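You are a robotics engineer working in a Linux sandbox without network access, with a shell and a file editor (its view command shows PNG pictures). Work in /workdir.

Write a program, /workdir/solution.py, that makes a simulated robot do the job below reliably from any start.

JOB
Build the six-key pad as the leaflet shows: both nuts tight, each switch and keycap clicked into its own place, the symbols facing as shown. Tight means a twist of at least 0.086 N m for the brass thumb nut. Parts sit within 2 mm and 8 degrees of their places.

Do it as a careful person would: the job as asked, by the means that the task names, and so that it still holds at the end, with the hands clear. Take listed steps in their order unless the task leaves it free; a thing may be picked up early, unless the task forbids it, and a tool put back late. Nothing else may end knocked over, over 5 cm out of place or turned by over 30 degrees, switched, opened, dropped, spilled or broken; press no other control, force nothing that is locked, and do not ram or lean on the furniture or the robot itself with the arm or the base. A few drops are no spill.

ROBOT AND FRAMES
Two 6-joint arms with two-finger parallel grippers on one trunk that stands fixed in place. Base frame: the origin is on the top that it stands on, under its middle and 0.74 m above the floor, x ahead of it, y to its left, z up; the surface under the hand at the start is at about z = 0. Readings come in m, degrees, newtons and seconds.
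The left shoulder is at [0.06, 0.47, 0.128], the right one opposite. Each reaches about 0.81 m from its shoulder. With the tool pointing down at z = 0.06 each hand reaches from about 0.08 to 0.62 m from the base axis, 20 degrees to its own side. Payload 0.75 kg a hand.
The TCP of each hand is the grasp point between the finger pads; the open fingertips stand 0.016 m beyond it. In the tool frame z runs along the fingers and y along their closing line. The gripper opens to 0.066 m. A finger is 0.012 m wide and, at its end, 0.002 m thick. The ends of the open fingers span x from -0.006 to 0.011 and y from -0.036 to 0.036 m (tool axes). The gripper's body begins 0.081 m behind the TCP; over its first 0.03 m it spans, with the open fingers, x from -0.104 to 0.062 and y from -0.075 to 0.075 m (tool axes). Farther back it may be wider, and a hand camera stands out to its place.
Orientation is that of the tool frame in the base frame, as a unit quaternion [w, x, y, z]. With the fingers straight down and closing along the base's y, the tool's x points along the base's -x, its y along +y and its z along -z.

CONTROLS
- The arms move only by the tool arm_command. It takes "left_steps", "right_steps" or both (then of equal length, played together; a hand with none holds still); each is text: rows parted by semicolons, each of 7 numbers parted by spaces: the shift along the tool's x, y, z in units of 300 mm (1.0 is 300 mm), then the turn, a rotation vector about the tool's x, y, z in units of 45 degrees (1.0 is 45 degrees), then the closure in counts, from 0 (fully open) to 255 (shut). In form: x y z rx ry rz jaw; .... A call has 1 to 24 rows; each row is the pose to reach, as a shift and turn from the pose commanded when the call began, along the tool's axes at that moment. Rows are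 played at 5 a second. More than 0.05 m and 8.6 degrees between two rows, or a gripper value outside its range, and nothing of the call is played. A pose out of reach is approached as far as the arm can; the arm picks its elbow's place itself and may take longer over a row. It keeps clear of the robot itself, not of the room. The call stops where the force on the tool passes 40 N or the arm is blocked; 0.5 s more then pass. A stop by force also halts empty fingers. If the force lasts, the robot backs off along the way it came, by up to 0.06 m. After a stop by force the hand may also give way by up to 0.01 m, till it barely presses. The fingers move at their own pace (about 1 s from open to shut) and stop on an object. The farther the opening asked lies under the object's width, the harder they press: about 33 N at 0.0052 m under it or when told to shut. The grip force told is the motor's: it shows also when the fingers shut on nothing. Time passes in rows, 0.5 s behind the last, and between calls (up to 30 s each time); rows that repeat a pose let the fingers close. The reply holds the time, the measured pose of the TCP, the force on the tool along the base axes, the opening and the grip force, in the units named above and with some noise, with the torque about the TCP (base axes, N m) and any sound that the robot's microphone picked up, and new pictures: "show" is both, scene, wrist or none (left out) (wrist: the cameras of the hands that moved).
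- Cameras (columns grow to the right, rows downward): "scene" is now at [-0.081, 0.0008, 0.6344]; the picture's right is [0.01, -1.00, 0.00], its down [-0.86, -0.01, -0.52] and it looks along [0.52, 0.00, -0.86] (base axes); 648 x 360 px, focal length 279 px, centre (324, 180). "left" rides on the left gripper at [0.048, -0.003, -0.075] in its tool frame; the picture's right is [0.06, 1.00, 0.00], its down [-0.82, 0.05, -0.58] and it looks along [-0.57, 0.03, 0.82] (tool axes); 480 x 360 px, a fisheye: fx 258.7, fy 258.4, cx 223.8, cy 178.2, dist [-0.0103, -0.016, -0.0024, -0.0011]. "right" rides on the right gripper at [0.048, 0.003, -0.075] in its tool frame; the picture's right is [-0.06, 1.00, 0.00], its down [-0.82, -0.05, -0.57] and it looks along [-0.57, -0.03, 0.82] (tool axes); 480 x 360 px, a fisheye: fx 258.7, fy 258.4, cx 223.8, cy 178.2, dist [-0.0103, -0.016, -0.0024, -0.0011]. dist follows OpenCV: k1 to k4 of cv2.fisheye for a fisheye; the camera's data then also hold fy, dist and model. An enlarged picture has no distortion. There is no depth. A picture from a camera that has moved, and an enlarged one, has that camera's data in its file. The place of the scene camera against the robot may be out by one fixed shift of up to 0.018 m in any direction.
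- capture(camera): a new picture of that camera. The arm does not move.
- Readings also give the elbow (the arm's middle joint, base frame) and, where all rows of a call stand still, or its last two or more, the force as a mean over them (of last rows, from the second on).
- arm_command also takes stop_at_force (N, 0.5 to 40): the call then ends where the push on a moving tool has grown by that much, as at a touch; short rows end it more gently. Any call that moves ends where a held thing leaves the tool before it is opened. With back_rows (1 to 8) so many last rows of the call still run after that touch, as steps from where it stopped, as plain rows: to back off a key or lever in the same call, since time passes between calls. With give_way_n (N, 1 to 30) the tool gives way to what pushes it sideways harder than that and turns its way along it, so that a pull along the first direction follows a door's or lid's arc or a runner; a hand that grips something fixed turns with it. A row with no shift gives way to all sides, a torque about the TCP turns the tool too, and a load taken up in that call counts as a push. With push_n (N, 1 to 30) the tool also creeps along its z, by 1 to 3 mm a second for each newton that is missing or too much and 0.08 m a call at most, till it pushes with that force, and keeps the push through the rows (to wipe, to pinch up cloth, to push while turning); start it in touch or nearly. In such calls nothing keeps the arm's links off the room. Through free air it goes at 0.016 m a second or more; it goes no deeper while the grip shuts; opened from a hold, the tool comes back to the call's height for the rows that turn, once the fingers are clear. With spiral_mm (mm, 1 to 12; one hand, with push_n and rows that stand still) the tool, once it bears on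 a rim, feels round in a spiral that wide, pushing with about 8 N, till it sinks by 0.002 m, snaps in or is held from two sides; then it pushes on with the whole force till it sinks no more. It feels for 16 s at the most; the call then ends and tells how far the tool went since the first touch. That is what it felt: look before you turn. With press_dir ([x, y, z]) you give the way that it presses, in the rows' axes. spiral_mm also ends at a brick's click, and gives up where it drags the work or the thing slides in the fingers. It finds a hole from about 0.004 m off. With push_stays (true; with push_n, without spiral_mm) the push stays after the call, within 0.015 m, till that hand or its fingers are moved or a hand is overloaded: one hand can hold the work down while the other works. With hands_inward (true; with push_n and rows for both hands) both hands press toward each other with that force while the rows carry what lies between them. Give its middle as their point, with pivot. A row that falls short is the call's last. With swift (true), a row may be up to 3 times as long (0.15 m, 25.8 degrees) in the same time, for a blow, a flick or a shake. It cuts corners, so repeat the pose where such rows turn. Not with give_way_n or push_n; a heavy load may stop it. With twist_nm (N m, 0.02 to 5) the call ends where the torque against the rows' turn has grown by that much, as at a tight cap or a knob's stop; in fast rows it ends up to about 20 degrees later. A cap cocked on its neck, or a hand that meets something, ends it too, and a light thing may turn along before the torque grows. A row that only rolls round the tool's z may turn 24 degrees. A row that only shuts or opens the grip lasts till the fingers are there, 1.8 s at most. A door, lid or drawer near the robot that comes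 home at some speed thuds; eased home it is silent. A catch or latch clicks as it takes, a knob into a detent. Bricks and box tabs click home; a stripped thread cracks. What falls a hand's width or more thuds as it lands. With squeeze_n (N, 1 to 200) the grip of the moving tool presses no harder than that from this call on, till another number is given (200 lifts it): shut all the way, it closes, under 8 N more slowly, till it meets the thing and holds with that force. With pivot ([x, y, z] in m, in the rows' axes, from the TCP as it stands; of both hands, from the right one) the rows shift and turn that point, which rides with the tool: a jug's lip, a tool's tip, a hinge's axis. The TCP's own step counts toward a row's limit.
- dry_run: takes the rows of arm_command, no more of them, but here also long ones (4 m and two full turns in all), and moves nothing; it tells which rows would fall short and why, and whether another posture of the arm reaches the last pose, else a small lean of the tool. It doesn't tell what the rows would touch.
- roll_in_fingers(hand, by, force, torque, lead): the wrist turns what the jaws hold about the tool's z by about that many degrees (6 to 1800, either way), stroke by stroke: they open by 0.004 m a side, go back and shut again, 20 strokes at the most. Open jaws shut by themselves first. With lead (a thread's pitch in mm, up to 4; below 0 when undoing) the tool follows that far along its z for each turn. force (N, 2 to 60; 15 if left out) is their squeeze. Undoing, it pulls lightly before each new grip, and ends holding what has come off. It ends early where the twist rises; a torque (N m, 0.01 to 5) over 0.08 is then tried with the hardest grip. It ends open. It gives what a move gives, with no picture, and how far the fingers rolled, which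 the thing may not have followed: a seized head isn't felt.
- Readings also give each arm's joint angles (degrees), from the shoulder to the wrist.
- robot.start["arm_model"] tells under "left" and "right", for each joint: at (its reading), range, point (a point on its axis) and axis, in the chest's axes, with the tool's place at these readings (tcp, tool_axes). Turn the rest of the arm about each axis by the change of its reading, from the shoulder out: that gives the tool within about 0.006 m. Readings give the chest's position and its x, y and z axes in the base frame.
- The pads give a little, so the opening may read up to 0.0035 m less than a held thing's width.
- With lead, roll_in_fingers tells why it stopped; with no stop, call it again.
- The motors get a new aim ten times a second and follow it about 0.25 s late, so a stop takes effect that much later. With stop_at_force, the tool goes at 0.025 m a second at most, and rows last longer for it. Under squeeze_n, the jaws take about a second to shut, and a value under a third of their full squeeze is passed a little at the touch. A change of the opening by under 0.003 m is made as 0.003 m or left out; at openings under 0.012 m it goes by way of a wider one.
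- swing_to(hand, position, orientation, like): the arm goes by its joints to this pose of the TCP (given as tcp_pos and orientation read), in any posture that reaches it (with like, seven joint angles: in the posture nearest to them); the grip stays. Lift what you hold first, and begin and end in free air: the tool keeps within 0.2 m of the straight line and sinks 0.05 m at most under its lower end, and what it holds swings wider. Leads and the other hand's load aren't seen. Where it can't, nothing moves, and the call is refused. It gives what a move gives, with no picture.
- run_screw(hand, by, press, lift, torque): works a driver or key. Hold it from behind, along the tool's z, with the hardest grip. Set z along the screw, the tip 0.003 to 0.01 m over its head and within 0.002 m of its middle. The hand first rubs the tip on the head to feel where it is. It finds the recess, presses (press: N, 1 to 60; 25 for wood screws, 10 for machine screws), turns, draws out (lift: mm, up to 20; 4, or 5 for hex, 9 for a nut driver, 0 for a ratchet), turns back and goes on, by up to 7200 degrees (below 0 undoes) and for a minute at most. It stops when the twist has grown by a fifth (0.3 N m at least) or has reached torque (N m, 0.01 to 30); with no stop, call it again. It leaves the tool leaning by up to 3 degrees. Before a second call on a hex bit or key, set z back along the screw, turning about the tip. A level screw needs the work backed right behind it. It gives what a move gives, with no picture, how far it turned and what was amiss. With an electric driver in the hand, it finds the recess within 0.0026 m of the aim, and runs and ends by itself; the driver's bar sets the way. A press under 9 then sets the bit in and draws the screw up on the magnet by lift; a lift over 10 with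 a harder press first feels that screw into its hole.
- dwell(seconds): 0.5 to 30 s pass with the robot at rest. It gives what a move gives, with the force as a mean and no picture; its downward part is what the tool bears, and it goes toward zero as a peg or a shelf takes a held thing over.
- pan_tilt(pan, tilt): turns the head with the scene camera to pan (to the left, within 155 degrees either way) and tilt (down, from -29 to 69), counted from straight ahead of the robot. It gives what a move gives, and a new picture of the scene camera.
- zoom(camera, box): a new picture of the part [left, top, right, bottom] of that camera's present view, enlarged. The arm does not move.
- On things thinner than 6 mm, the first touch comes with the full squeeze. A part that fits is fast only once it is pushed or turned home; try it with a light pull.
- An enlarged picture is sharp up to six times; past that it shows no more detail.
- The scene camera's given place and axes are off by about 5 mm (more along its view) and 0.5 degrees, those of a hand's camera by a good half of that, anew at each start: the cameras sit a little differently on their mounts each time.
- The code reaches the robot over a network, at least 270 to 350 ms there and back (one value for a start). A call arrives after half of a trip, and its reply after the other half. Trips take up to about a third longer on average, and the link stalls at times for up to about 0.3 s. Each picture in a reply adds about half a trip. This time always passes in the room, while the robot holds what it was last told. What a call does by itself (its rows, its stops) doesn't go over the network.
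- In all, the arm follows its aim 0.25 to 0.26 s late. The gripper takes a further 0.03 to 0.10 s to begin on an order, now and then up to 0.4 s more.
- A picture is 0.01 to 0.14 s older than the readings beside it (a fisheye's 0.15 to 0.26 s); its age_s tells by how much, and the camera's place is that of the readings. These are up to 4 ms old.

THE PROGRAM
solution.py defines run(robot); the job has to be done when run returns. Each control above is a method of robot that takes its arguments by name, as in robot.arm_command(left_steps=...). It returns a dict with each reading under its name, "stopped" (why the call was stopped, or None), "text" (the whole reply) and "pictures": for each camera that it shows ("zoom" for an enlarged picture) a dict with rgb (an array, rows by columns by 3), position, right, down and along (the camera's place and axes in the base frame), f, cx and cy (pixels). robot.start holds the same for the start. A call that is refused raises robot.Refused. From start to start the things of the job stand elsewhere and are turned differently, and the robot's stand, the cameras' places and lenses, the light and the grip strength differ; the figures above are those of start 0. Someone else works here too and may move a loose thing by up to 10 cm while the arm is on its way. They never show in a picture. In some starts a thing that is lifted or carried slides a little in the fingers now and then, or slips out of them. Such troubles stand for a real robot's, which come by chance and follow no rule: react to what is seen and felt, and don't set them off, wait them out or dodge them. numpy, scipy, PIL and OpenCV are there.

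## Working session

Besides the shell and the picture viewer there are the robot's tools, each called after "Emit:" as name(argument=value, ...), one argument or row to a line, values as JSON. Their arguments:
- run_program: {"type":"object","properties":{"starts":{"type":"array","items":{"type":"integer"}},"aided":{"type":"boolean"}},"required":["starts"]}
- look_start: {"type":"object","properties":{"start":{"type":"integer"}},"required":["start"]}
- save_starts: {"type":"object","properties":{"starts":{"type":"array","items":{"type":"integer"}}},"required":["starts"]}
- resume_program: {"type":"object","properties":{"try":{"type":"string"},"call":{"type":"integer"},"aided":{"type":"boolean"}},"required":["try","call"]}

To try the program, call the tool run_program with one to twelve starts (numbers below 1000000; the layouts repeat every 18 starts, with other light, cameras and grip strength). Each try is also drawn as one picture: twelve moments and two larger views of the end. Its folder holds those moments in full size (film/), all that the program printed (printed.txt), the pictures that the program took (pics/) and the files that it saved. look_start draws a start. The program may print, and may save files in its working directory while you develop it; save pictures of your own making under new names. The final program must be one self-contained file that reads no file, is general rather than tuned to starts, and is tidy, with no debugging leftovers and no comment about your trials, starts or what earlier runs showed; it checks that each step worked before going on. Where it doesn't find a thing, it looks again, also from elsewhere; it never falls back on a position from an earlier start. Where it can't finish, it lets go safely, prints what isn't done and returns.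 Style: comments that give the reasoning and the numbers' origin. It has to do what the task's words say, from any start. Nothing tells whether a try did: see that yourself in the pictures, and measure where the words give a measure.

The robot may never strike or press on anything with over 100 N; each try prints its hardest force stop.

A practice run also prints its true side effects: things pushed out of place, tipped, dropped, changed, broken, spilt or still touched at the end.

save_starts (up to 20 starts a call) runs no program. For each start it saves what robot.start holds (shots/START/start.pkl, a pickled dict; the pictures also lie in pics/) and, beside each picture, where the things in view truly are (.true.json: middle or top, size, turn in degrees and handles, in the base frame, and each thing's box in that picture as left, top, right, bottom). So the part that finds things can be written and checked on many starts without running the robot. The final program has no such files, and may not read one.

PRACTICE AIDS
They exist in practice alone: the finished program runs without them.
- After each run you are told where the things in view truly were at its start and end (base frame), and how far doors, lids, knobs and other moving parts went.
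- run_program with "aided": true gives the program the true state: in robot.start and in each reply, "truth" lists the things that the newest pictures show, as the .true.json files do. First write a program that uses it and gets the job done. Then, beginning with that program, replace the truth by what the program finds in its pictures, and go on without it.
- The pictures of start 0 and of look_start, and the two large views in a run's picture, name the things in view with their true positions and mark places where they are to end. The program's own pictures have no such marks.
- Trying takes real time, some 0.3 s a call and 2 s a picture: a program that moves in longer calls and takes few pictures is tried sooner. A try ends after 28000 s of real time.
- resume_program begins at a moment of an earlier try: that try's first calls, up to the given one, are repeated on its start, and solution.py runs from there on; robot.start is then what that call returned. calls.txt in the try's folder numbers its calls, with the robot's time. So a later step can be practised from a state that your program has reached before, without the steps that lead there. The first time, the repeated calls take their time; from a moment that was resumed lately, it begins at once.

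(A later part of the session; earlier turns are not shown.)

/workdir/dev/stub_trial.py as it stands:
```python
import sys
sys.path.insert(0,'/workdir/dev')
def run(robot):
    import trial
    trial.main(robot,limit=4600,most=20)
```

View /tmp/ends_059.png

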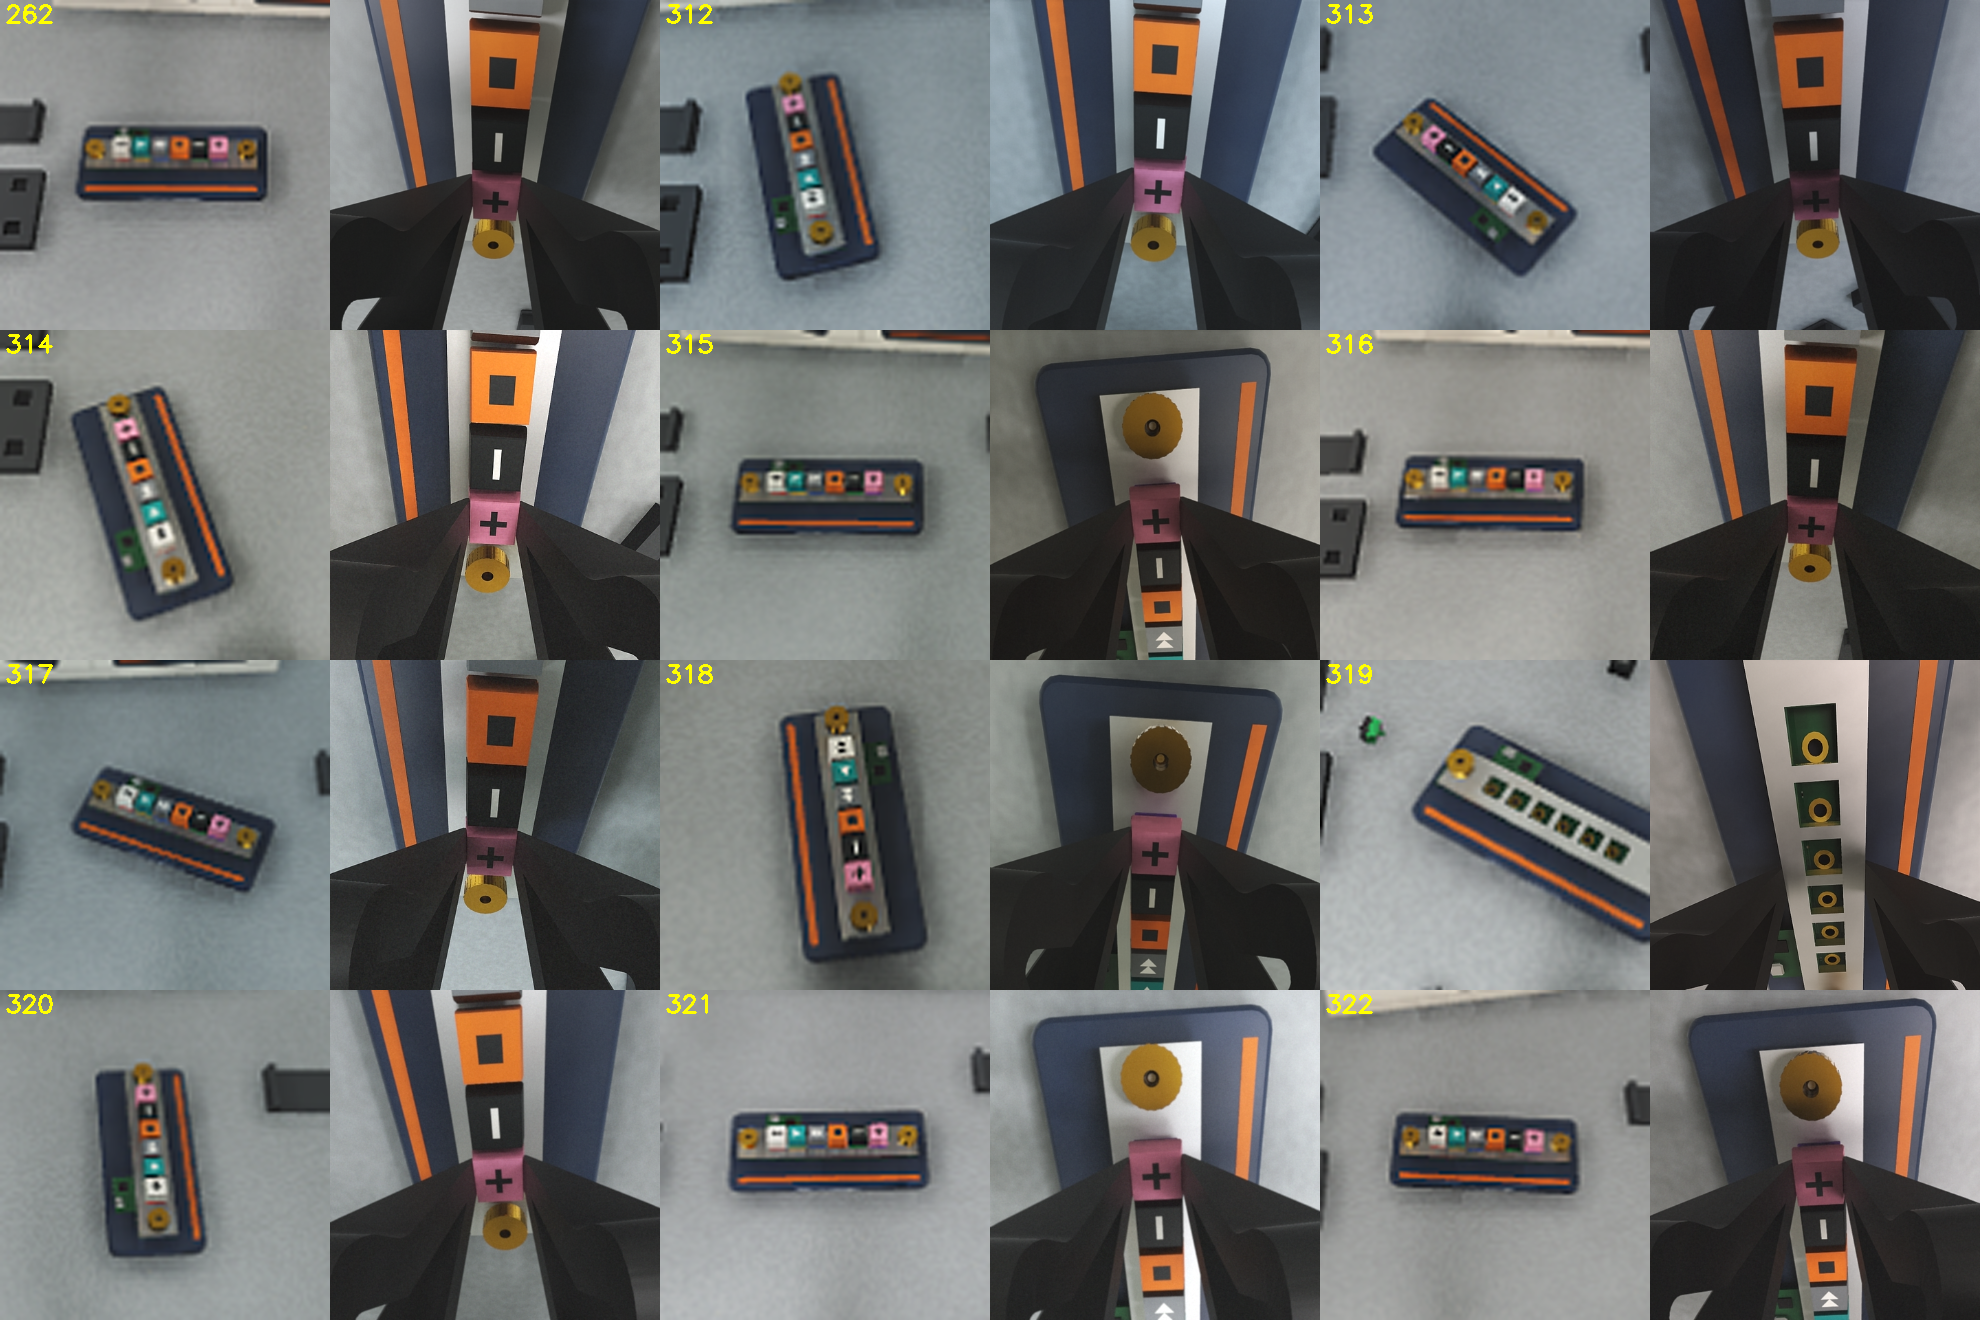

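```bash
cd /workdir && wc -l src/* && cat dev/e8.py | head -120 && echo ------- && cat dev/e9.py | head -120 && cat dev/stub_trial.py
```

```text
      0 src/__pycache__
     94 src/a_geometry.py
    264 src/b_shapes.py
    228 src/c_vision.py
     70 src/d_arm.py
    225 src/e_things.py
    326 src/f_survey.py
    344 src/g_hand.py
    228 src/h_plan.py
    214 src/i_sight.py
    244 src/j_skills.py
    255 src/k_job.py
   2492 totalwc: src/__pycache__: Is a directory
```

```bash
cd /workdir && cat src/k_job.py
```

```text
from j_skills import *


# ---------------------------------------------------------------- the job

TRIES = 7       # so often a part may go wrong before the job is given up
LEANS = [(yaw, pitch, 0) for pitch in (-15, 0, 20) for yaw in (0, -40, 40, -90, 90, -140, 140)]
# Views 0.3 m wide of these points (x, y) cover one half of the table, as far as an arm reaches.
OUTLOOKS = ((0.2, 0.08), (0.38, 0.08), (0.38, 0.26), (0.5, 0.3), (0.38, 0.44), (0.2, 0.26), (0.03, 0.26), (0.03, 0.09))


class Job:
    def __init__(self, robot):
        self.robot, self.room, self.head = robot, Room(robot.start), Head(robot)
        self.hands = [Hand(robot, side, self.room) for side in ("left", "right")]
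        self.lay = 0.0      # the tilt at which the part in hand lay
        self.aim = DOWN     # the tool's pose at the grasp that was chosen last
        self.earlier = None     # a top view from before the present part was touched
        self.line_ups = 3   # tries that are left to line the boards up

    def park(self, but=None):
        for hand in self.hands:
            if hand is not but:
                hand.park()

    def go(self, hand, goal, opening):
        """Only one hand is over the work at a time."""
        self.park(but=hand)
        hand.opening = opening
        hand.travel(goal)

    def go_and_see(self, point, span):
        """Takes the nearer hand to where its camera sees a point from `span` away, or a little farther."""
        for hand in sorted(self.hands, key=lambda hand: np.linalg.norm(hand.shoulder - point)):
            for goal in vantages(hand, point, LEANS, ((span, 0.65), (span + 0.04, 0.65)), 0.012):
                self.go(hand, goal, FULL_GAP)
                return hand
        raise Trouble("no hand gets to see the place")

    # ---- finding things

    def prepare(self):
        """Calibrates the cameras and arms on the base, and finds all things."""
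        for pan, tilt_down in ((0, 62), (8, 58), (-8, 58)):
            try:
                self.robot.pan_tilt(pan=pan, tilt=tilt_down)
                self.park()
                sightings = find_landmarks(self.head.view(), self.room, self.head)
                for hand in self.hands:
                    hand.find_fingers()
                    sight_landmark(hand, sightings)
                    hand.park()
                landmark = self.room.base.pose
                self.survey(tumbled=False)
                base = self.room.base.pose
                if base is None or distance(base, landmark) > 2 * MM or angle(base, landmark) > 1:
                    raise Trouble("the base was moved while the arms were calibrated on it")
                self.room.base.pose = landmark
                return
            except Trouble as trouble:
                print(f"Looking again: {trouble}.")
                for part in self.room.parts:
                    part.pose = None
        raise Trouble("the cameras do not show the work")

    def survey(self, tumbled=True):
        """With the arms out of the way, checks where everything is. Returns the top view."""
        self.park()
        room, view = self.room, self.head.view()
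        find_leaflet(view, room)
        for board in room.parts[:2]:
            board.heading = board.heading if board.pose is None else board.pose
        pad = room.base.pose
        riders = [] if pad is None else [part for part in room.parts if part.by_seat(pad)]
        if pad is not None:
            room.base.pose = find_again(view, room, room.base)
        if room.base.pose is None:
            room.base.pose = find_flat(view, room, room.base, room.pad())
        for part in riders:
            part.pose = None if room.base.pose is None else room.base.pose @ inverse(pad) @ part.pose
        changed = None if self.earlier is None else changes(view, self.earlier, room.base)
        for thing in room.things(room.robot, room.leaflet, room.base):
            untouched = (changed is not None and thing.pose is self.earlier.poses.get(thing)
                         and changed[cover(view, [thing], 0) > view.blind].sum() < 100)     # pixels; a piece has 600
            if not (thing.mounted or untouched):
                thing.pose = find_again(view, room, thing)
        find_missing(view, room, tumbled, changed)
        return view

    def memorise(self):
        """Keeps a top view in which all things are accounted for: whatever falls will show as a change from it."""
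        view = self.survey()
        view.poses = {thing: thing.pose for thing in self.room.things()}
        self.earlier = view if all(thing.pose is not None for thing in (self.room.base, *self.room.parts)) else None

    def views(self, thing):
        """Top views by the scene camera, and then by the hands' at a thing's seat and all over the table."""
        self.park()
        yield self.head.view()
        places = [((x, y * side, 0), 0.24, 0.15) for side in (1, -1) for x, y in OUTLOOKS]
        if thing.seat is not None and self.room.base.pose is not None:
            places.insert(0, (apply(self.room.base.pose, thing.seat[:3, 3]), 0.15, 0.06))
        for place, span, radius in places:
            with suppress(Trouble):
                hand = self.go_and_see(np.array(place), span)
                view = top_view(hand.look([place], radius))
                fingers = Thing("fingers", finger_screen(hand.gap))
                fingers.pose = hand.pose
                view.blind = cover(view, [fingers], 4)
                yield view

    def hunt(self, thing):
        """Looks for a missing thing from place after place, and follows each lead up from close by."""
        self.survey()
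        views = self.views(thing)
        while thing.pose is None:
            view = next(views, None)
            if view is None:
                thing.bad_leads.clear()
                raise Trouble(f"no camera shows the {thing.name}")
            find_missing(view, self.room)
            if isinstance(thing, Piece) and thing.pose is not None:
                with suppress(Trouble):
                    sight_loose(self.go_and_see(thing.pose[:3, 3], 0.15), thing, 0.01)

    # ---- building

    def approach(self, part):
        """Chooses a grasp and brings its hand over the part; the close look may change the choice."""
        there = None
        for _ in range(3):
            grasp = choose_grasp(self.hands, part)
            if grasp is None and there is not None:
                break
            if grasp is None:       # the scene camera's millimetres may be all that is missing
                there = self.go_and_see(part.pose[:3, 3], 0.15)
            else:
                self.aim = part.pose @ grasp.tool
                goal = self.aim @ shift(z=-BACK)
                if there is grasp.hand and distance(there.pose, goal) < 0.018 and angle(there.pose, goal) < 15:
                    there.opening = grasp.opening
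                    return grasp
                there = grasp.hand
                self.go(there, goal, grasp.opening)
            before = part.pose
            sight_loose(there, part, 0.01)
        if grasp is None:       # its neighbours are known from the scene camera alone, to about 2 mm
            part.leeway = min(part.leeway + MM, 2 * MM)
            raise Trouble("neither hand can get at it")
        if angle(before, part.pose) > 15:
            raise Trouble("it shows differently from each side")
        return grasp

    def lay_down(self, hand, roll=False):
        """Puts the held part on the table, as it lay before or rolled one step nearer to upright."""
        part, tilted = hand.held, self.lay
        rest = next_rest(part, tilted) if roll else min(part.rests, key=lambda rest: abs(rest - tilted))
        put_down(hand, choose_spot(self.hands, hand, rest))

    def advance(self, part):
        """Takes a part one step on: to a better place, nearer to upright, or home."""
        for thing in (self.room.base, part):
            if thing.pose is None:
                self.hunt(thing)
        grasp, pad = self.approach(part), self.room.base.pose
        hand, begun = grasp.hand, False
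        self.lay = tilt(part.pose)
        if part.by_seat(pad):       # an earlier step has left it there
            pad = sight_pad(hand, part)
            part.mounted = part.is_home(pad)
            if part.mounted:
                return
            begun = isinstance(part, Nut) and grasp.purpose == "seat" and part.sits(pad, part.caught, 4 * MM)
        pinch(grasp, part)
        if not begun:
            hand.lift(0.025)
            sight_held(hand)
            seat = choose_seat(hand, part, inverse(hand.grasp), hand.gap)[1] if grasp.purpose == "seat" else None
            if seat is None:
                return self.lay_down(hand, grasp.purpose == "roll")
            pad = insert(hand, seat)
        loosely = isinstance(part, Nut) and self.line_ups > 0
        fasten(hand, pad, loosely)
        part.mounted = part.fast or part.is_home(sight_seated(hand, part))
        if loosely:
            self.line_up()
        elif not part.mounted:
            raise Trouble("it is not home")

    def line_up(self):
        """Starting a nut jolts the loose boards, so they are lined up after that and before it clamps them."""
        self.line_ups -= 1
        plate = self.room.parts[1]
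        grasp = best_grasp(self.hands, plate, self.room.base.pose @ plate.seat, "move")
        if grasp is not None:
            self.go(grasp.hand, self.room.base.pose @ plate.seat @ grasp.tool @ shift(z=-BACK), grasp.opening)
            line_up(grasp, plate)
        self.line_ups = 0

    def free_hands(self):
        """After a mishap: lays down what a hand still holds, and backs the fingers out."""
        for hand in self.hands:
            part = hand.held
            if part is not None:
                part.pose = hand.pose @ hand.grasp
            if part is not None and hand.gap > 8:
                # What is on its stud or has clicked in would take the pad along.
                if not (part.fast or distance(part.pose, self.room.base.pose @ part.seat) < part.caught + MM):
                    with suppress(Trouble):
                        hand.lift(0.025)
                        self.lay_down(hand)
                if hand.held is not None:
                    with suppress(Trouble):
                        hand.glide(shift(z=-hand.pose[2, 3]) @ hand.pose, 5 * MM, stop_at_force=8, may_stop=True)
            if hand.pose[2, 3] < 0.06 or hand.held is not None:
                hand.open(hand.gap + 8)
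                with suppress(Trouble):
                    hand.lift(0.03)

    def build(self, parts):
        """Fits the parts in their order. After a mishap, it sees anew where all things are."""
        for part in parts:
            mishaps = steps = 0
            while not part.mounted:
                steps += 1
                if mishaps >= TRIES or steps > 3 * TRIES:
                    raise Trouble(f"the {part.name} cannot be fitted")
                try:
                    if steps == 1:
                        self.memorise()
                    self.advance(part)
                except (Trouble, self.robot.Refused) as trouble:
                    print(f"The {part.name}: {trouble}.")
                    mishaps += 1
                    self.free_hands()
                    part.mounted = part.fast
                    part.bad_grasps.append(self.aim)
                    if mishaps % 3 == 0 and isinstance(part, Piece):     # it may not lie as it seemed to
                        part.pose = None
                    with suppress(Trouble):
                        self.survey()


def run(robot):
    job = Job(robot)
    try:
        job.prepare()
        job.build(job.room.parts)
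    except (Trouble, Jam, robot.Refused) as trouble:
        print(f"Giving up: {trouble}.")
    job.free_hands()
    with suppress(Trouble):
        job.park()
    undone = [part.name for part in job.room.parts if not part.mounted]
    print("Not fitted: " + ", ".join(undone) + "." if undone else "The pad is built.")
```

```bash
cd /workdir && cat src/j_skills.py
```

```text
from i_sight import *


# ---------------------------------------------------------------- taking, laying down and mounting parts

# Twists in N m. The job asks for 0.086, and friction in the wrist and the thread adds up to 0.06 to a reading.
TIGHT = 0.15            # so this much has to be read
FIRM = 0.2              # and this is aimed at; the pads slip round a nut from about 0.23 on
SNUG = 0.06             # a rise by this much ends a long stroke
NUT_GAP = 26.0          # mm: the open jaws pass round a nut with 4 mm to spare


def pinch(grasp, part):
    """From BACK over a part: looks once more from close by, goes round it and shuts the jaws."""
    hand = grasp.hand
    hand.glide(part.pose @ grasp.tool @ shift(z=-0.014))
    sight_loose(hand, part, 4 * MM)
    goal = part.pose @ grasp.tool
    hand.glide(goal @ shift(z=-2 * MM), 5 * MM)
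    hand.settle(goal, 0.7 * MM, 0.5 * MM)
    if distance(hand.pose, goal) > 2.5 * MM:
        raise Trouble("the fingers do not get round it")
    close_on(hand, part, inverse(grasp.tool), grasp.width)


def close_on(hand, part, grasp, width):
    hand.grip(part.squeeze)
    if not part.width - 4 < hand.gap < width + 2.5:      # the pads give by up to 3.5 mm
        raise Trouble(f"the jaws shut to {hand.gap:.1f} mm")
    hand.held, hand.grasp = part, grasp


def let_go(hand, gap):
    """Eases off any push, and opens."""
    hand.held.pose = hand.pose @ hand.grasp
    hand.glide(hand.pose)
    hand.open(gap)


def put_down(hand, T):
    """Lays the held part down at pose T, from 0.6 mm over the table."""
    part = hand.held
    hand.travel(shift(z=0.02) @ T @ inverse(hand.grasp))
    with suppress(Trouble):     # unseen, it is taken to sit as it did
        sight_held(hand)
    goal = shift(z=0.6 * MM) @ T @ inverse(hand.grasp)
    hand.glide(shift(z=2.5 * MM) @ goal, 5 * MM)
    hand.settle(goal, 3 * MM, 0.6 * MM, apply(hand.grasp, Piece.marks), tries=3)
    part.pose = part.settled(hand.pose @ hand.grasp)
    hand.open(hand.gap + 10)
    hand.glide(hand.pose @ shift(z=-BACK))


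def free_roll(hand, nut, goal):
    """The widest range of the hand's spin at a pose in which its bracket meets nothing."""
    q = hand.joints(goal)
    widest = stretch = []
    for spin in range(-165, 166, 10) if q is not None else ():
        free = hand.clearance([hand.chain.tool(np.r_[q[:5], spin * hand.sense])], NUT_GAP, nut)[0] > 1.5 * MM
        stretch = stretch + [spin] if free else []
        widest = max(widest, stretch, key=len)
    if len(widest) < 8:
        raise Trouble("there is no room to turn it")
    return widest[0], widest[-1], q[5] * hand.sense


def insert(hand, seat):
    """Brings the held part over a seat (in the pad's frame), and lowers it till it has gone in."""
    part, pad = hand.held, hand.room.base.pose

    def over(height):
        return shift(z=height) @ pad @ seat @ inverse(hand.grasp)

    if isinstance(part, Nut):       # the first stroke is to be a whole one
        first, _, spin = free_roll(hand, part, over(0))
        seat = seat @ turn("z", spin - first)
    hand.travel(over(part.entry + 0.012))
    pad = sight_both(hand)
    for _ in range(5):
        if isinstance(part, Cap):       # it has 2 mm to spare beside its neighbour
            hand.settle(over((CAP_HEIGHT + 2.5) * MM), MM, 1.5 * MM, apply(hand.grasp, part.marks), tries=4)
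        hand.anchor()
        hand.glide(over(part.entry + 4 * MM), 4 * MM)
        pad = sight_both(hand)
        hand.settle(over(part.entry + 1.2 * MM), 0.33 * MM, 0.6 * MM, apply(hand.grasp, part.marks), tries=10)
        hand.glide(over(part.landing), MM)
        if isinstance(part, Piece):
            hand.press(over(part.landing), 3, 6, 6)
        pad = sight_both(hand)
        if isinstance(part, Switch) and not is_in(part, pad) and part.standing(pad)[1] < part.landing:
            # Its hole leaves 0.15 mm a side, which is finer than the arm: it feels its way in.
            hand.hold(2, may_stop=True, push_n=18, spiral_mm=2)
            pad = sight_both(hand)
        if is_in(part, pad):
            return pad
    raise Trouble("it does not go in")


def is_in(part, pad):
    return part.fast or part.sits(pad, part.caught)


def lower_board(hand, pad):
    """Lowers the held board along the studs, to where it can be let go."""
    board = hand.held
    height = release_height(board, inverse(hand.grasp), hand.gap)
    goal = shift(z=height + 0.6 * MM) @ pad @ board.seat @ inverse(hand.grasp)
    hand.glide(shift(z=MM) @ goal, 2 * MM)
    hand.settle(goal, 0.45 * MM, 0.5 * MM, apply(hand.grasp, board.marks), tries=5)
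    if height < 0.5 * MM:       # a board can hang on a stud
        hand.press(shift(z=-height - 0.6 * MM) @ goal, 2, 5, 5)


def line_up(grasp, plate):
    """From BACK over the loose plate: shifts it till its holes lie over those of the circuit board.

    Each board has play on the studs, but a switch has to pass through both: its pin has 0.35 mm
    to spare in the one and its body 0.15 mm in the other.
    """
    hand, keys, misses = grasp.hand, rect(95, 0, 0) * MM, []
    for spare in (0.4, 0.45, 0.55, 0.7):
        move, holes = sight_layers(hand), apply(plate.pose, keys)
        misses.append(np.linalg.norm(apply(move, holes) - holes, axis=1).max())
        if misses[-1] < spare * MM:
            return
        pinch(grasp, plate)
        goal = shift(z=0.8 * MM) @ sight_layers(hand) @ hand.pose
        hand.glide(shift(z=0.8 * MM) @ hand.pose)
        hand.settle(goal, 0.3 * MM, 0.4 * MM, apply(hand.grasp, keys), tries=10)
        hand.open(grasp.opening)
        hand.lift(0.025)
    if min(misses) > 1.3 * MM:      # far more than the plate's play could leave
        raise Jam("the circuit board is stuck askew on its studs")


def click_home(hand):
    """Presses harder and harder till it clicks; the robot itself stops at 40 N."""
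    part, start = hand.held, hand.pose
    for force in range(10, 71, 4):      # friction and the soft wrist take up to half of what is ordered
        # The part slides in the fingers, so each push counts from the height that has been reached.
        sunk, squeeze = start[2, 3] - hand.pose[2, 3], max(part.squeeze, 1.5 * force)
        if part.fast or sunk > 6 * MM or hand.push > 34:
            return
        if hand.press(shift(z=-sunk) @ start, force - 2, force, force, may_stop=True, squeeze_n=squeeze):
            return


def tamp(hand, cap):
    """Presses home a keycap that slid in the pads, with the shut fingertips on its top."""
    top = pose(hand.pose[:3, :3], apply(cap.pose, (0, 0, CAP_HEIGHT * MM)))
    hand.open(0)
    hand.settle(shift(z=2 * MM) @ top, MM, MM)
    hand.glide(top, MM)
    hand.held, hand.grasp = cap, inverse(hand.pose) @ cap.pose
    click_home(hand)
    hand.held = None
    hand.lift(0.025)


def stroke(hand, degrees, step):
    """Turns the held nut by up to so many degrees; tells whether a rising twist ended that."""
    # Pressed down, the base stays put; left free, it turns along at about 0.08 N m.
    hand.press(hand.pose, 6, 12, 12)
    calls = int(np.ceil(degrees / 110))
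    for _ in range(calls):
        stopped = hand.roll(degrees / calls, step, twist_nm=SNUG, may_stop=True)
        if stopped and "torque" not in stopped:
            raise Trouble(stopped)
        if stopped:
            return True
    return False


def wring(hand):
    """Turns the held nut on in small steps till it is firm, or by 60 degrees. Returns the twist that it has borne.

    A stop on rising torque would not do here: the jaws' grip on the knurl alone twists by 0.1 N m either way.
    """
    hand.press(hand.pose, 6, 12, 12)
    twists = [0.0, 0.0]
    for _ in range(20):
        hand.roll(3)        # adds about 0.015 N m
        twists = sorted(twists + [hand.twist])
        if twists[-3] >= FIRM:      # readings scatter by 0.03, so three have to agree
            break
    return twists[-3]


def regrip(hand, spin, aside):
    """Lets the nut go, turns back to `spin` and takes it again, `aside` of the pads' middle. Returns its height."""
    nut = hand.held
    let_go(hand, NUT_GAP)
    hand.anchor()
    hand.roll(spin - hand.spin)
    pad = sight_seated(hand, nut)
    if not nut.sits(pad, nut.caught):
        raise Trouble("it has come off its stud")
    nut.pose = shift(*nut.pose[:3, 3]) @ turn("z", bearing(-hand.pose[:3, 0]))
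    tool = shift(aside, 0, nut.tips) @ DOWN
    if distance(hand.pose, nut.pose @ tool) > 8 * MM:
        raise Trouble("the pad has slid away")
    hand.settle(nut.pose @ tool, 0.55 * MM, 0.8 * MM)
    close_on(hand, nut, inverse(tool), nut.width)
    return nut.standing(pad)[1]


def tighten(hand, pad, until):
    """Runs the held nut down, some seven turns, till it is under the height `until` or else tight.

    For the long strokes it has to sit on the wrist's axis, near the pads' rear edge, where a hard
    twist would squeeze it out. So these end when it is snug, and short ones from the pads'
    middle finish it. A stop comes a quarter of a second late, hence the slow rows near the end.
    """
    nut = hand.held
    first, last, _ = free_roll(hand, nut, hand.pose)
    height, finishing, tight = nut.standing(pad)[1], 0, 0
    for _ in range(40):
        if height < until:
            return False
        if finishing:
            finishing, twist = finishing - 1, wring(hand)
            tight = tight + 1 if twist >= TIGHT else 0
            # Tight again and again, it is likelier that the grip is weak or the height misjudged than that it binds.
            if (twist >= FIRM or tight > 1) and height < nut.home * min(tight, 3):
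                return True
        elif stroke(hand, last - hand.spin, 5 if height < 1.3 * MM else 15) and height < 3 * MM:
            finishing = 3 if height < 1.3 * MM else 1
        height = regrip(hand, first, 0 if finishing else -TIPS[0, 3])
    raise Trouble("it does not get tight")


def fasten(hand, pad, loosely):
    """Drives home the held part that has gone in, and lets it go. A nut may be left `loosely`, 2 mm up."""
    part = hand.held
    if isinstance(part, Board):
        lower_board(hand, pad)
    elif isinstance(part, Nut):
        part.fast = tighten(hand, pad, 2.6 * MM if loosely else -np.inf)
    else:
        click_home(hand)
    let_go(hand, hand.gap + 9)
    hand.lift(0.025)
    if isinstance(part, Cap) and not part.fast and part.sits(sight_seated(hand, part), part.caught):
        tamp(hand, part)
```

```bash
cd /workdir && cat src/g_hand.py
```

```text
from f_survey import *


# ---------------------------------------------------------------- one hand: moving, gripping, looking

FULL_GAP = 66.0                         # mm, at a closure of 0 counts
TIPS = shift(3.4 * MM, 0, 15.8 * MM)    # the fingers' ends, from the TCP
WRIST = 0.215                           # from the fingers' ends back to the wrist's middle
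FINGER, GRIPPER = finger_body(), gripper_body()


class Hand:
    """An arm with its gripper and camera.

    The readings come from the motors and are off by millimetres and degrees, so two chains
    are kept: `told` is what the robot believes, `chain` is calibrated with the camera. Poses
    outside this class are the calibrated ones.
    """

    # How large each error tends to be: joint zeros (degrees), the arm's stand, the fingers.
    ERRORS = np.r_[0.8, 0.7, 0.7, 2.3, 1.0, 3.0, [2.5 * MM] * 3, [0.5 * DEG] * 3,
                   0.5 * MM, 0.5 * MM, 1.2 * MM, [0.3 * DEG] * 3]

    def __init__(self, robot, side, room):
        self.robot, self.side, self.room = robot, side, room
        self.told, self.chain = Chain(robot.start, side), Chain(robot.start, side)
        self.shoulder = self.told.points[1]
        self.sense = np.sign(self.told.axes[5] @ self.told.home[:3, 2])     # of the last joint, to drive a nut down
        self.lens = Picture(robot.start["pictures"][side])
        self.camera = inverse(self.told.home @ TIPS) @ self.lens.pose
        self.chain.flange = TIPS
        self.opening = FULL_GAP
        self.held, self.grasp = None, None      # the part in the fingers, and its pose in the tool's frame
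        self.note(robot.start)
        self.order, self.adrift = reading(robot.start, side), True

    def set_errors(self, x):
        self.chain.offsets = x[:6]
        self.chain.mount = shift(*self.shoulder) @ from_vector(x[6:12]) @ shift(*-self.shoulder)
        self.chain.flange = TIPS @ from_vector(x[12:])

    def viewpoint(self, q):
        return self.chain.tool(q) @ self.camera

    @property
    def pose(self):
        return self.chain.tool(self.q)

    @property
    def spin(self):
        return self.q[5] * self.sense

    def note(self, reply):
        # The joints read to 0.04 degrees and the TCP to 0.1 mm, so the latter refines the former.
        angles = np.array(reply[self.side + "_joint angles"])[JOINTS]
        T, J = self.told.jacobian(angles)
        miss = reply[self.side + "_tcp_pos"] - T[:3, 3]
        self.q = angles + J[:3].T @ np.linalg.solve(J[:3] @ J[:3].T + (0.1 * MM / 0.04) ** 2 * np.eye(3), miss)
        self.gap, self.push = reply[self.side + "_finger_gap"] / MM, reply[self.side + "_wrist_force"][2]
        self.twist = reply[self.side + "_wrist_torque"][2]      # counts up against a nut that is driven down
        self.moved = True
        return self.listen(reply)

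    def listen(self, reply):
        heard = "".join(line for line in reply["text"].splitlines() if line.startswith("heard"))
        if isinstance(self.held, (Switch, Cap)) and ("snap" in heard or "click" in heard):
            self.held.fast = True
        return reply

    # ---- what is within reach, and what is in the way

    def stretch(self, goal):
        return float(np.linalg.norm(apply(goal, (0, 0, -WRIST)) - self.shoulder))

    def headroom(self, q):
        return float(np.minimum(q - self.told.limits[:, 0], self.told.limits[:, 1] - q).min())

    def joints(self, goal, spare=1.0):
        """Joint angles for a pose, with the elbow up and the wrist bent down, or None.

        A plan keeps the whole `spare` from the arm's limits, since the pose will yet be corrected.
        """
        if self.stretch(goal) > 0.606 - 3 * MM * spare:     # the length of upper arm and forearm
            return None
        toward = apply(goal, (0, 0, -WRIST)) - self.shoulder
        q = np.array([self.told.axes[0, 2] * bearing(toward), 20.0, 55, 0, 100, 0])
        home, _, axes = self.chain.frames(q)
        q[5] = to_vector(goal @ inverse(home))[3:] @ axes[5] / DEG
        q = self.chain.solve(goal, q)
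        if q is None:
            return None
        q = wrap(q)
        return q if min(self.headroom(q) / 3, q[2] / 12, q[4] / 15) > spare else None

    def allows(self, goal, gap):
        """Whether the robot would go to a pose, with 3 mm to spare: it keeps well off its own foot and the mast."""
        for foot, berth in ((self.shoulder, 0.22), (0, 0.11)):
            inward = (foot - goal[:3, 3]) * (1, 1, 0)
            if np.linalg.norm(inward) < berth:
                q = self.joints(shift(*unit(inward) * 3 * MM) @ goal)
                self.anchor()
                if q is None:
                    return False
                return "short" not in self.robot.dry_run(**self.rows([self.told.tool(q)], gap))["text"]
        return True

    def clearance(self, poses, gap, *but, load=None):
        """The least room that the gripper, and the points `load` in it, have at these poses.

        Places are less certain far from the fingertips, so the hull grows by 6 % of that distance.
        """
        finger = FINGER + (0, gap / 2 * MM, 0)
        points = np.r_[finger, finger * (1, -1, 1), GRIPPER, np.zeros((0, 3)) if load is None else load]
        radii = -0.06 * points[:, 2].clip(None, 0)
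        points, radii = np.r_[points, [(0, 0, -z) for z in (0.15, 0.18, 0.21, 0.23)]], np.r_[radii, [0.05] * 4]
        placed = [apply(T, points) for T in poses]
        # The forearm runs from the wrist toward the elbow, roughly level.
        placed = [np.r_[p, p[-2] + np.outer((0.05, 0.1, 0.15, 0.2), unit((self.shoulder - p[-2]) * (1, 1, 0)))]
                  for p in placed]
        placed, radii = np.concatenate(placed), np.tile(np.r_[radii, [0.045] * 4], len(poses))
        return float((self.room.clearance(placed, *but, limit=0.09) - radii).min()), float((placed[:, 2] - radii).min())

    # ---- moving

    def anchor(self):
        """Rows count from the last order, which a stop leaves unknown: gives a known one again."""
        if not self.adrift:
            return
        order = self.told.tool(self.q - self.told.slack(self.q)[0])
        x, y, z, w = Rotation.from_matrix(order[:3, :3]).as_quat()
        try:
            self.note(self.robot.swing_to(hand=self.side, position=order[:3, 3].tolist(), orientation=[w, x, y, z]))
        except self.robot.Refused:
            return
        self.order, self.adrift = order, False

    def rows(self, poses, gap):
        """The argument that orders these poses, as the robot counts them, at an opening of `gap` mm."""
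        closure = round(255 * (1 - gap / FULL_GAP))
        steps = [to_vector(inverse(self.order) @ T) / ((0.3,) * 3 + (45 * DEG,) * 3) for T in poses]
        return {self.side + "_steps": ";".join(" ".join(f"{v:.6f}" for v in step) + f" {closure}" for step in steps)}

    def play(self, poses, may_stop=False, **options):
        reply = self.note(self.robot.arm_command(**self.rows(poses, self.opening), **options))
        self.order = poses[-1]
        if reply["stopped"] or "push_n" in options or "out of reach" in reply["text"]:
            self.order, self.adrift = reading(reply, self.side), True
        if reply["stopped"] and not may_stop:
            raise Trouble(reply["stopped"])
        return reply["stopped"]

    def send(self, orders, **options):
        """Plays joint orders as rows, each within a row's limits of 0.05 m and 8.6 degrees."""
        goals, stopped = [self.told.tool(q) for q in orders], None
        while goals and not stopped:
            # A row's turn is told from the call's start, so a call keeps under half a turn.
            poses = [self.order]
            while goals and len(poses) <= 21:
                last = poses[-1]
                rows = int(max(distance(last, goals[0]) / 0.047, angle(last, goals[0]) / 8.3)) + 1
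                step = from_vector(to_vector(inverse(last) @ goals[0]) / rows)
                poses.append(goals.pop(0) if rows == 1 else last @ step)
            stopped = self.play(poses[1:], **options)
        return stopped

    def follow(self, path, **options):
        """Leads the joints along a path, ordering ahead of it by their sag and friction."""
        orders, last, way = [], self.q, 0
        for q in path:
            sag, friction = self.told.slack(q)
            way, last = np.clip(way + (q - last) / 0.1, -1, 1), q      # friction sets in within 0.1 degrees
            orders.append(q - sag + friction * way)
        return self.send(orders, **options)

    def line(self, goal, step):
        """The joint path of a straight move, `step` metres a row."""
        start = self.pose
        n = int(max(distance(start, goal) / step, angle(start, goal) / 6)) + 1
        twist, path = to_vector(inverse(start) @ goal), [self.q]
        for i in range(1, n + 1):
            q = self.chain.solve(start @ from_vector(twist * i / n), path[-1])
            if q is None or self.headroom(q) < 0:
                raise Trouble("a straight move leaves the arm's reach")
            path.append(q)
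        return path[1:]

    def glide(self, goal, step=0.012, **options):
        return self.follow(self.line(goal, step), **options)

    def raised(self, q, height):
        """Joint angles with the fingertips lifted to a height, drawn inward where the reach asks for it."""
        T = self.chain.tool(q)
        if T[2, 3] >= height:
            return q
        inward = unit((self.shoulder - T[:3, 3]) * (1, 1, 0))
        for back in (0, 0.015, 0.04, -0.03):
            goal = shift(*inward * back + (0, 0, height - T[2, 3])) @ T
            lifted = self.chain.solve(goal, q) if self.stretch(goal) < 0.6 else None
            if lifted is not None and self.headroom(lifted) > 1 and lifted[4] > 10:
                return lifted
        return q - (0, (height - T[2, 3]) / 0.4 / DEG, 0, 0, 0, 0)

    def routes(self, end):
        """Ways to the joint angles `end` as lists of corners, the shortest first."""
        if distance(self.pose, self.chain.tool(end)) < 0.05:
            yield [end]
        for height in (0.06, 0.085, 0.12):
            yield [self.raised(self.q, height), self.raised(end, height), end]
        # With the arm drawn in to 0.33 m, the gripper can turn clear of the mast and the leaflet.
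        for height in (0.06, 0.1):
            start, stop = self.raised(self.q, height), self.raised(end, height)
            yield [start, *(np.array([q[0], -4, 92, 0, 92, q[5]]) for q in (start, stop)), stop, end]

    def travel(self, goal, margin=0.012):
        """Goes to a pose by the first way that keeps `margin` from all things, or the roomiest."""
        end = self.joints(goal, spare=0.2)
        if end is None:
            raise Trouble("a pose is out of reach")
        load = None if self.held is None else apply(self.grasp, self.held.shape.samples(6 * MM))
        gap = max(self.gap, self.opening)

        def room(path):
            return min(self.clearance([self.chain.tool(q) for q in path], gap, self.held, load=load))

        enough, best = min(margin, room([self.q]), room([end])) - MM, (-1.0, None)
        for corners in self.routes(end):
            path, fine = [], []
            for a, b in zip([self.q] + corners, corners):
                span = distance(self.chain.tool(a), self.chain.tool(b)) / 0.035
                n = int(max(span, angle(self.chain.tool(a), self.chain.tool(b)) / 8, np.abs(b - a).max() / 7)) + 1
                # The arm is two rows late, so a corner is held that long.
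                path += list(np.linspace(a, b, n + 1)[1:]) + [b] * 2 * bool(np.abs(b - a).max() > 0.5)
                fine += list(np.linspace(a, b, 2 * n + 1)[1:])
            best = max(best, (room(fine), path), key=lambda way: way[0])
            if best[0] >= enough:
                break
        if best[0] < min(enough, 2 * MM) - MM:
            raise Trouble("there is no free way")
        self.anchor()
        self.follow(best[1])

    def lift(self, metres):
        self.follow(np.linspace(self.q, self.raised(self.q, self.pose[2, 3] + metres), 5)[1:])

    def park(self):
        """Beside the work, where the arm hides nothing from the scene camera."""
        goal = shift(0.3, 0.96 * self.shoulder[1], 0.19) @ DOWN
        if distance(self.pose, goal) > 0.03:
            self.travel(goal)
        self.adrift = True      # a stop of the other arm may change this one's order, too

    def settle(self, goal, across, upright, points=Piece.marks, tries=8):
        """Corrects the pose till the given points of the tool are within these distances of their places.

        The joints stick and slip by some 0.2 degrees, so each try lands anew, about 0.6 mm off.
        The fewer tries are left, the less choosy it pays to be.
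        """
        for tried, ease in enumerate(np.linspace(1, 1.5, tries) ** 2):
            self.anchor()
            self.rest()
            miss = (apply(goal, points) - apply(self.pose, points)) / ease
            if np.linalg.norm(miss[:, :2], axis=1).max() < across and abs(miss[:, 2].mean()) < upright:
                return
            self.glide(goal)
            # Friction does not account for a miss that stays this large.
            self.adrift |= tried == 2 and distance(self.pose, goal) > 2 * MM

    def press(self, goal, *newtons, **options):
        """Bears straight down at `goal` with each force for a row.

        The soft joints are springs: each is ordered ahead by what its share of the force bends it.
        An order that simply lies deeper would also shove sideways, by half as much.
        """
        q = self.chain.solve(goal, self.q)
        if q is None:
            raise Trouble("a pose is out of reach")
        sag, friction = self.told.slack(q)
        levers = -self.chain.jacobian(q)[1][2] / DEG * (0, 1, 1, 0, 0, 0)
        return self.send([q - sag + (friction * np.sign(levers) + GIVE * levers * force) * (force > 0)
                          for force in newtons], **options)

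    def hold(self, rows=1, **options):
        """Repeats the last order, as while the fingers move."""
        return self.play([self.order] * rows, **options)

    def roll(self, degrees, step=23.0, **options):
        """Turns the wrist's last joint alone, so that the rest of the arm stays put."""
        n = int(abs(degrees) / step) + 1
        for rows in np.array_split(np.arange(n), max((n - 1) // 24, abs(degrees) // 170) + 1):
            stopped = self.play([self.order @ turn("z", degrees / n * (i + 1)) for i in range(len(rows))], **options)
            if stopped:
                return stopped
        return None

    def open(self, gap):
        self.opening, self.held = min(gap, FULL_GAP), None
        self.hold(may_stop=True)

    def grip(self, newtons):
        self.opening = 0.0
        self.hold(squeeze_n=newtons)

    # ---- looking

    def rest(self):
        """Lets the arm come to a stand: it creeps on for a moment after a move."""
        if self.moved:
            self.note(self.robot.dwell(seconds=0.5))
        self.moved = False

    def look(self, points, margin):
        """An enlarged picture of the points and `margin` around them (sharp up to six times: 80 pixels)."""
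        self.rest()
        viewpoint = self.viewpoint(self.q)
        seen = apply(inverse(viewpoint), points)
        pixels, size = self.lens.pixels(seen), np.array([self.lens.width, self.lens.height])
        low, high = pixels.min(0).clip(0, size), pixels.max(0).clip(0, size)
        half = np.clip((high - low).max() / 2 + margin * self.lens.focal[0] / np.linalg.norm(seen.mean(0)), 40, 150)
        middle = np.clip((low + high) / 2, half + 1, size - half - 1)
        reply = self.listen(self.robot.zoom(camera=self.side, box=np.r_[middle - half, middle + half].tolist()))
        picture = Picture(reply["pictures"]["zoom"])
        picture.pose = viewpoint
        return picture

    def screen(self, point, radius, *but):
        """What may hide something within `radius` of a point: the fingers, their load and other things."""
        screen = self.room.screen(point, radius, self.held, *but).add(finger_screen(self.gap), self.pose, edges=False)
        if self.held is not None and self.held not in but:
            screen.add(self.held.shape, self.pose @ self.grasp, edges=False)
        return screen

    def find_fingers(self):
        """The camera sits about 3 mm off its given place; the fingers' outline shows where."""
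        guesses = [shift(*self.camera[:3, 2] * depth * MM) for depth in range(-8, 9, 2)]
        for gap in (FULL_GAP, 45, 25):
            self.open(gap)
            fingers = finger_shape(self.gap)
            picture = self.look(apply(self.pose, fingers.edges[:, :3]), 0.02)
            picture.pose = self.camera
            fit = search(picture, fingers, guesses, 10 * MM, 0.6 * MM, lambda _, T: near(3 * MM, 0.3)(np.eye(4), T))
            if fit.share > 0.75:
                self.camera = inverse(fit.pose) @ self.camera
                return
        raise Trouble(f"the {self.side} camera does not show the fingers")
```

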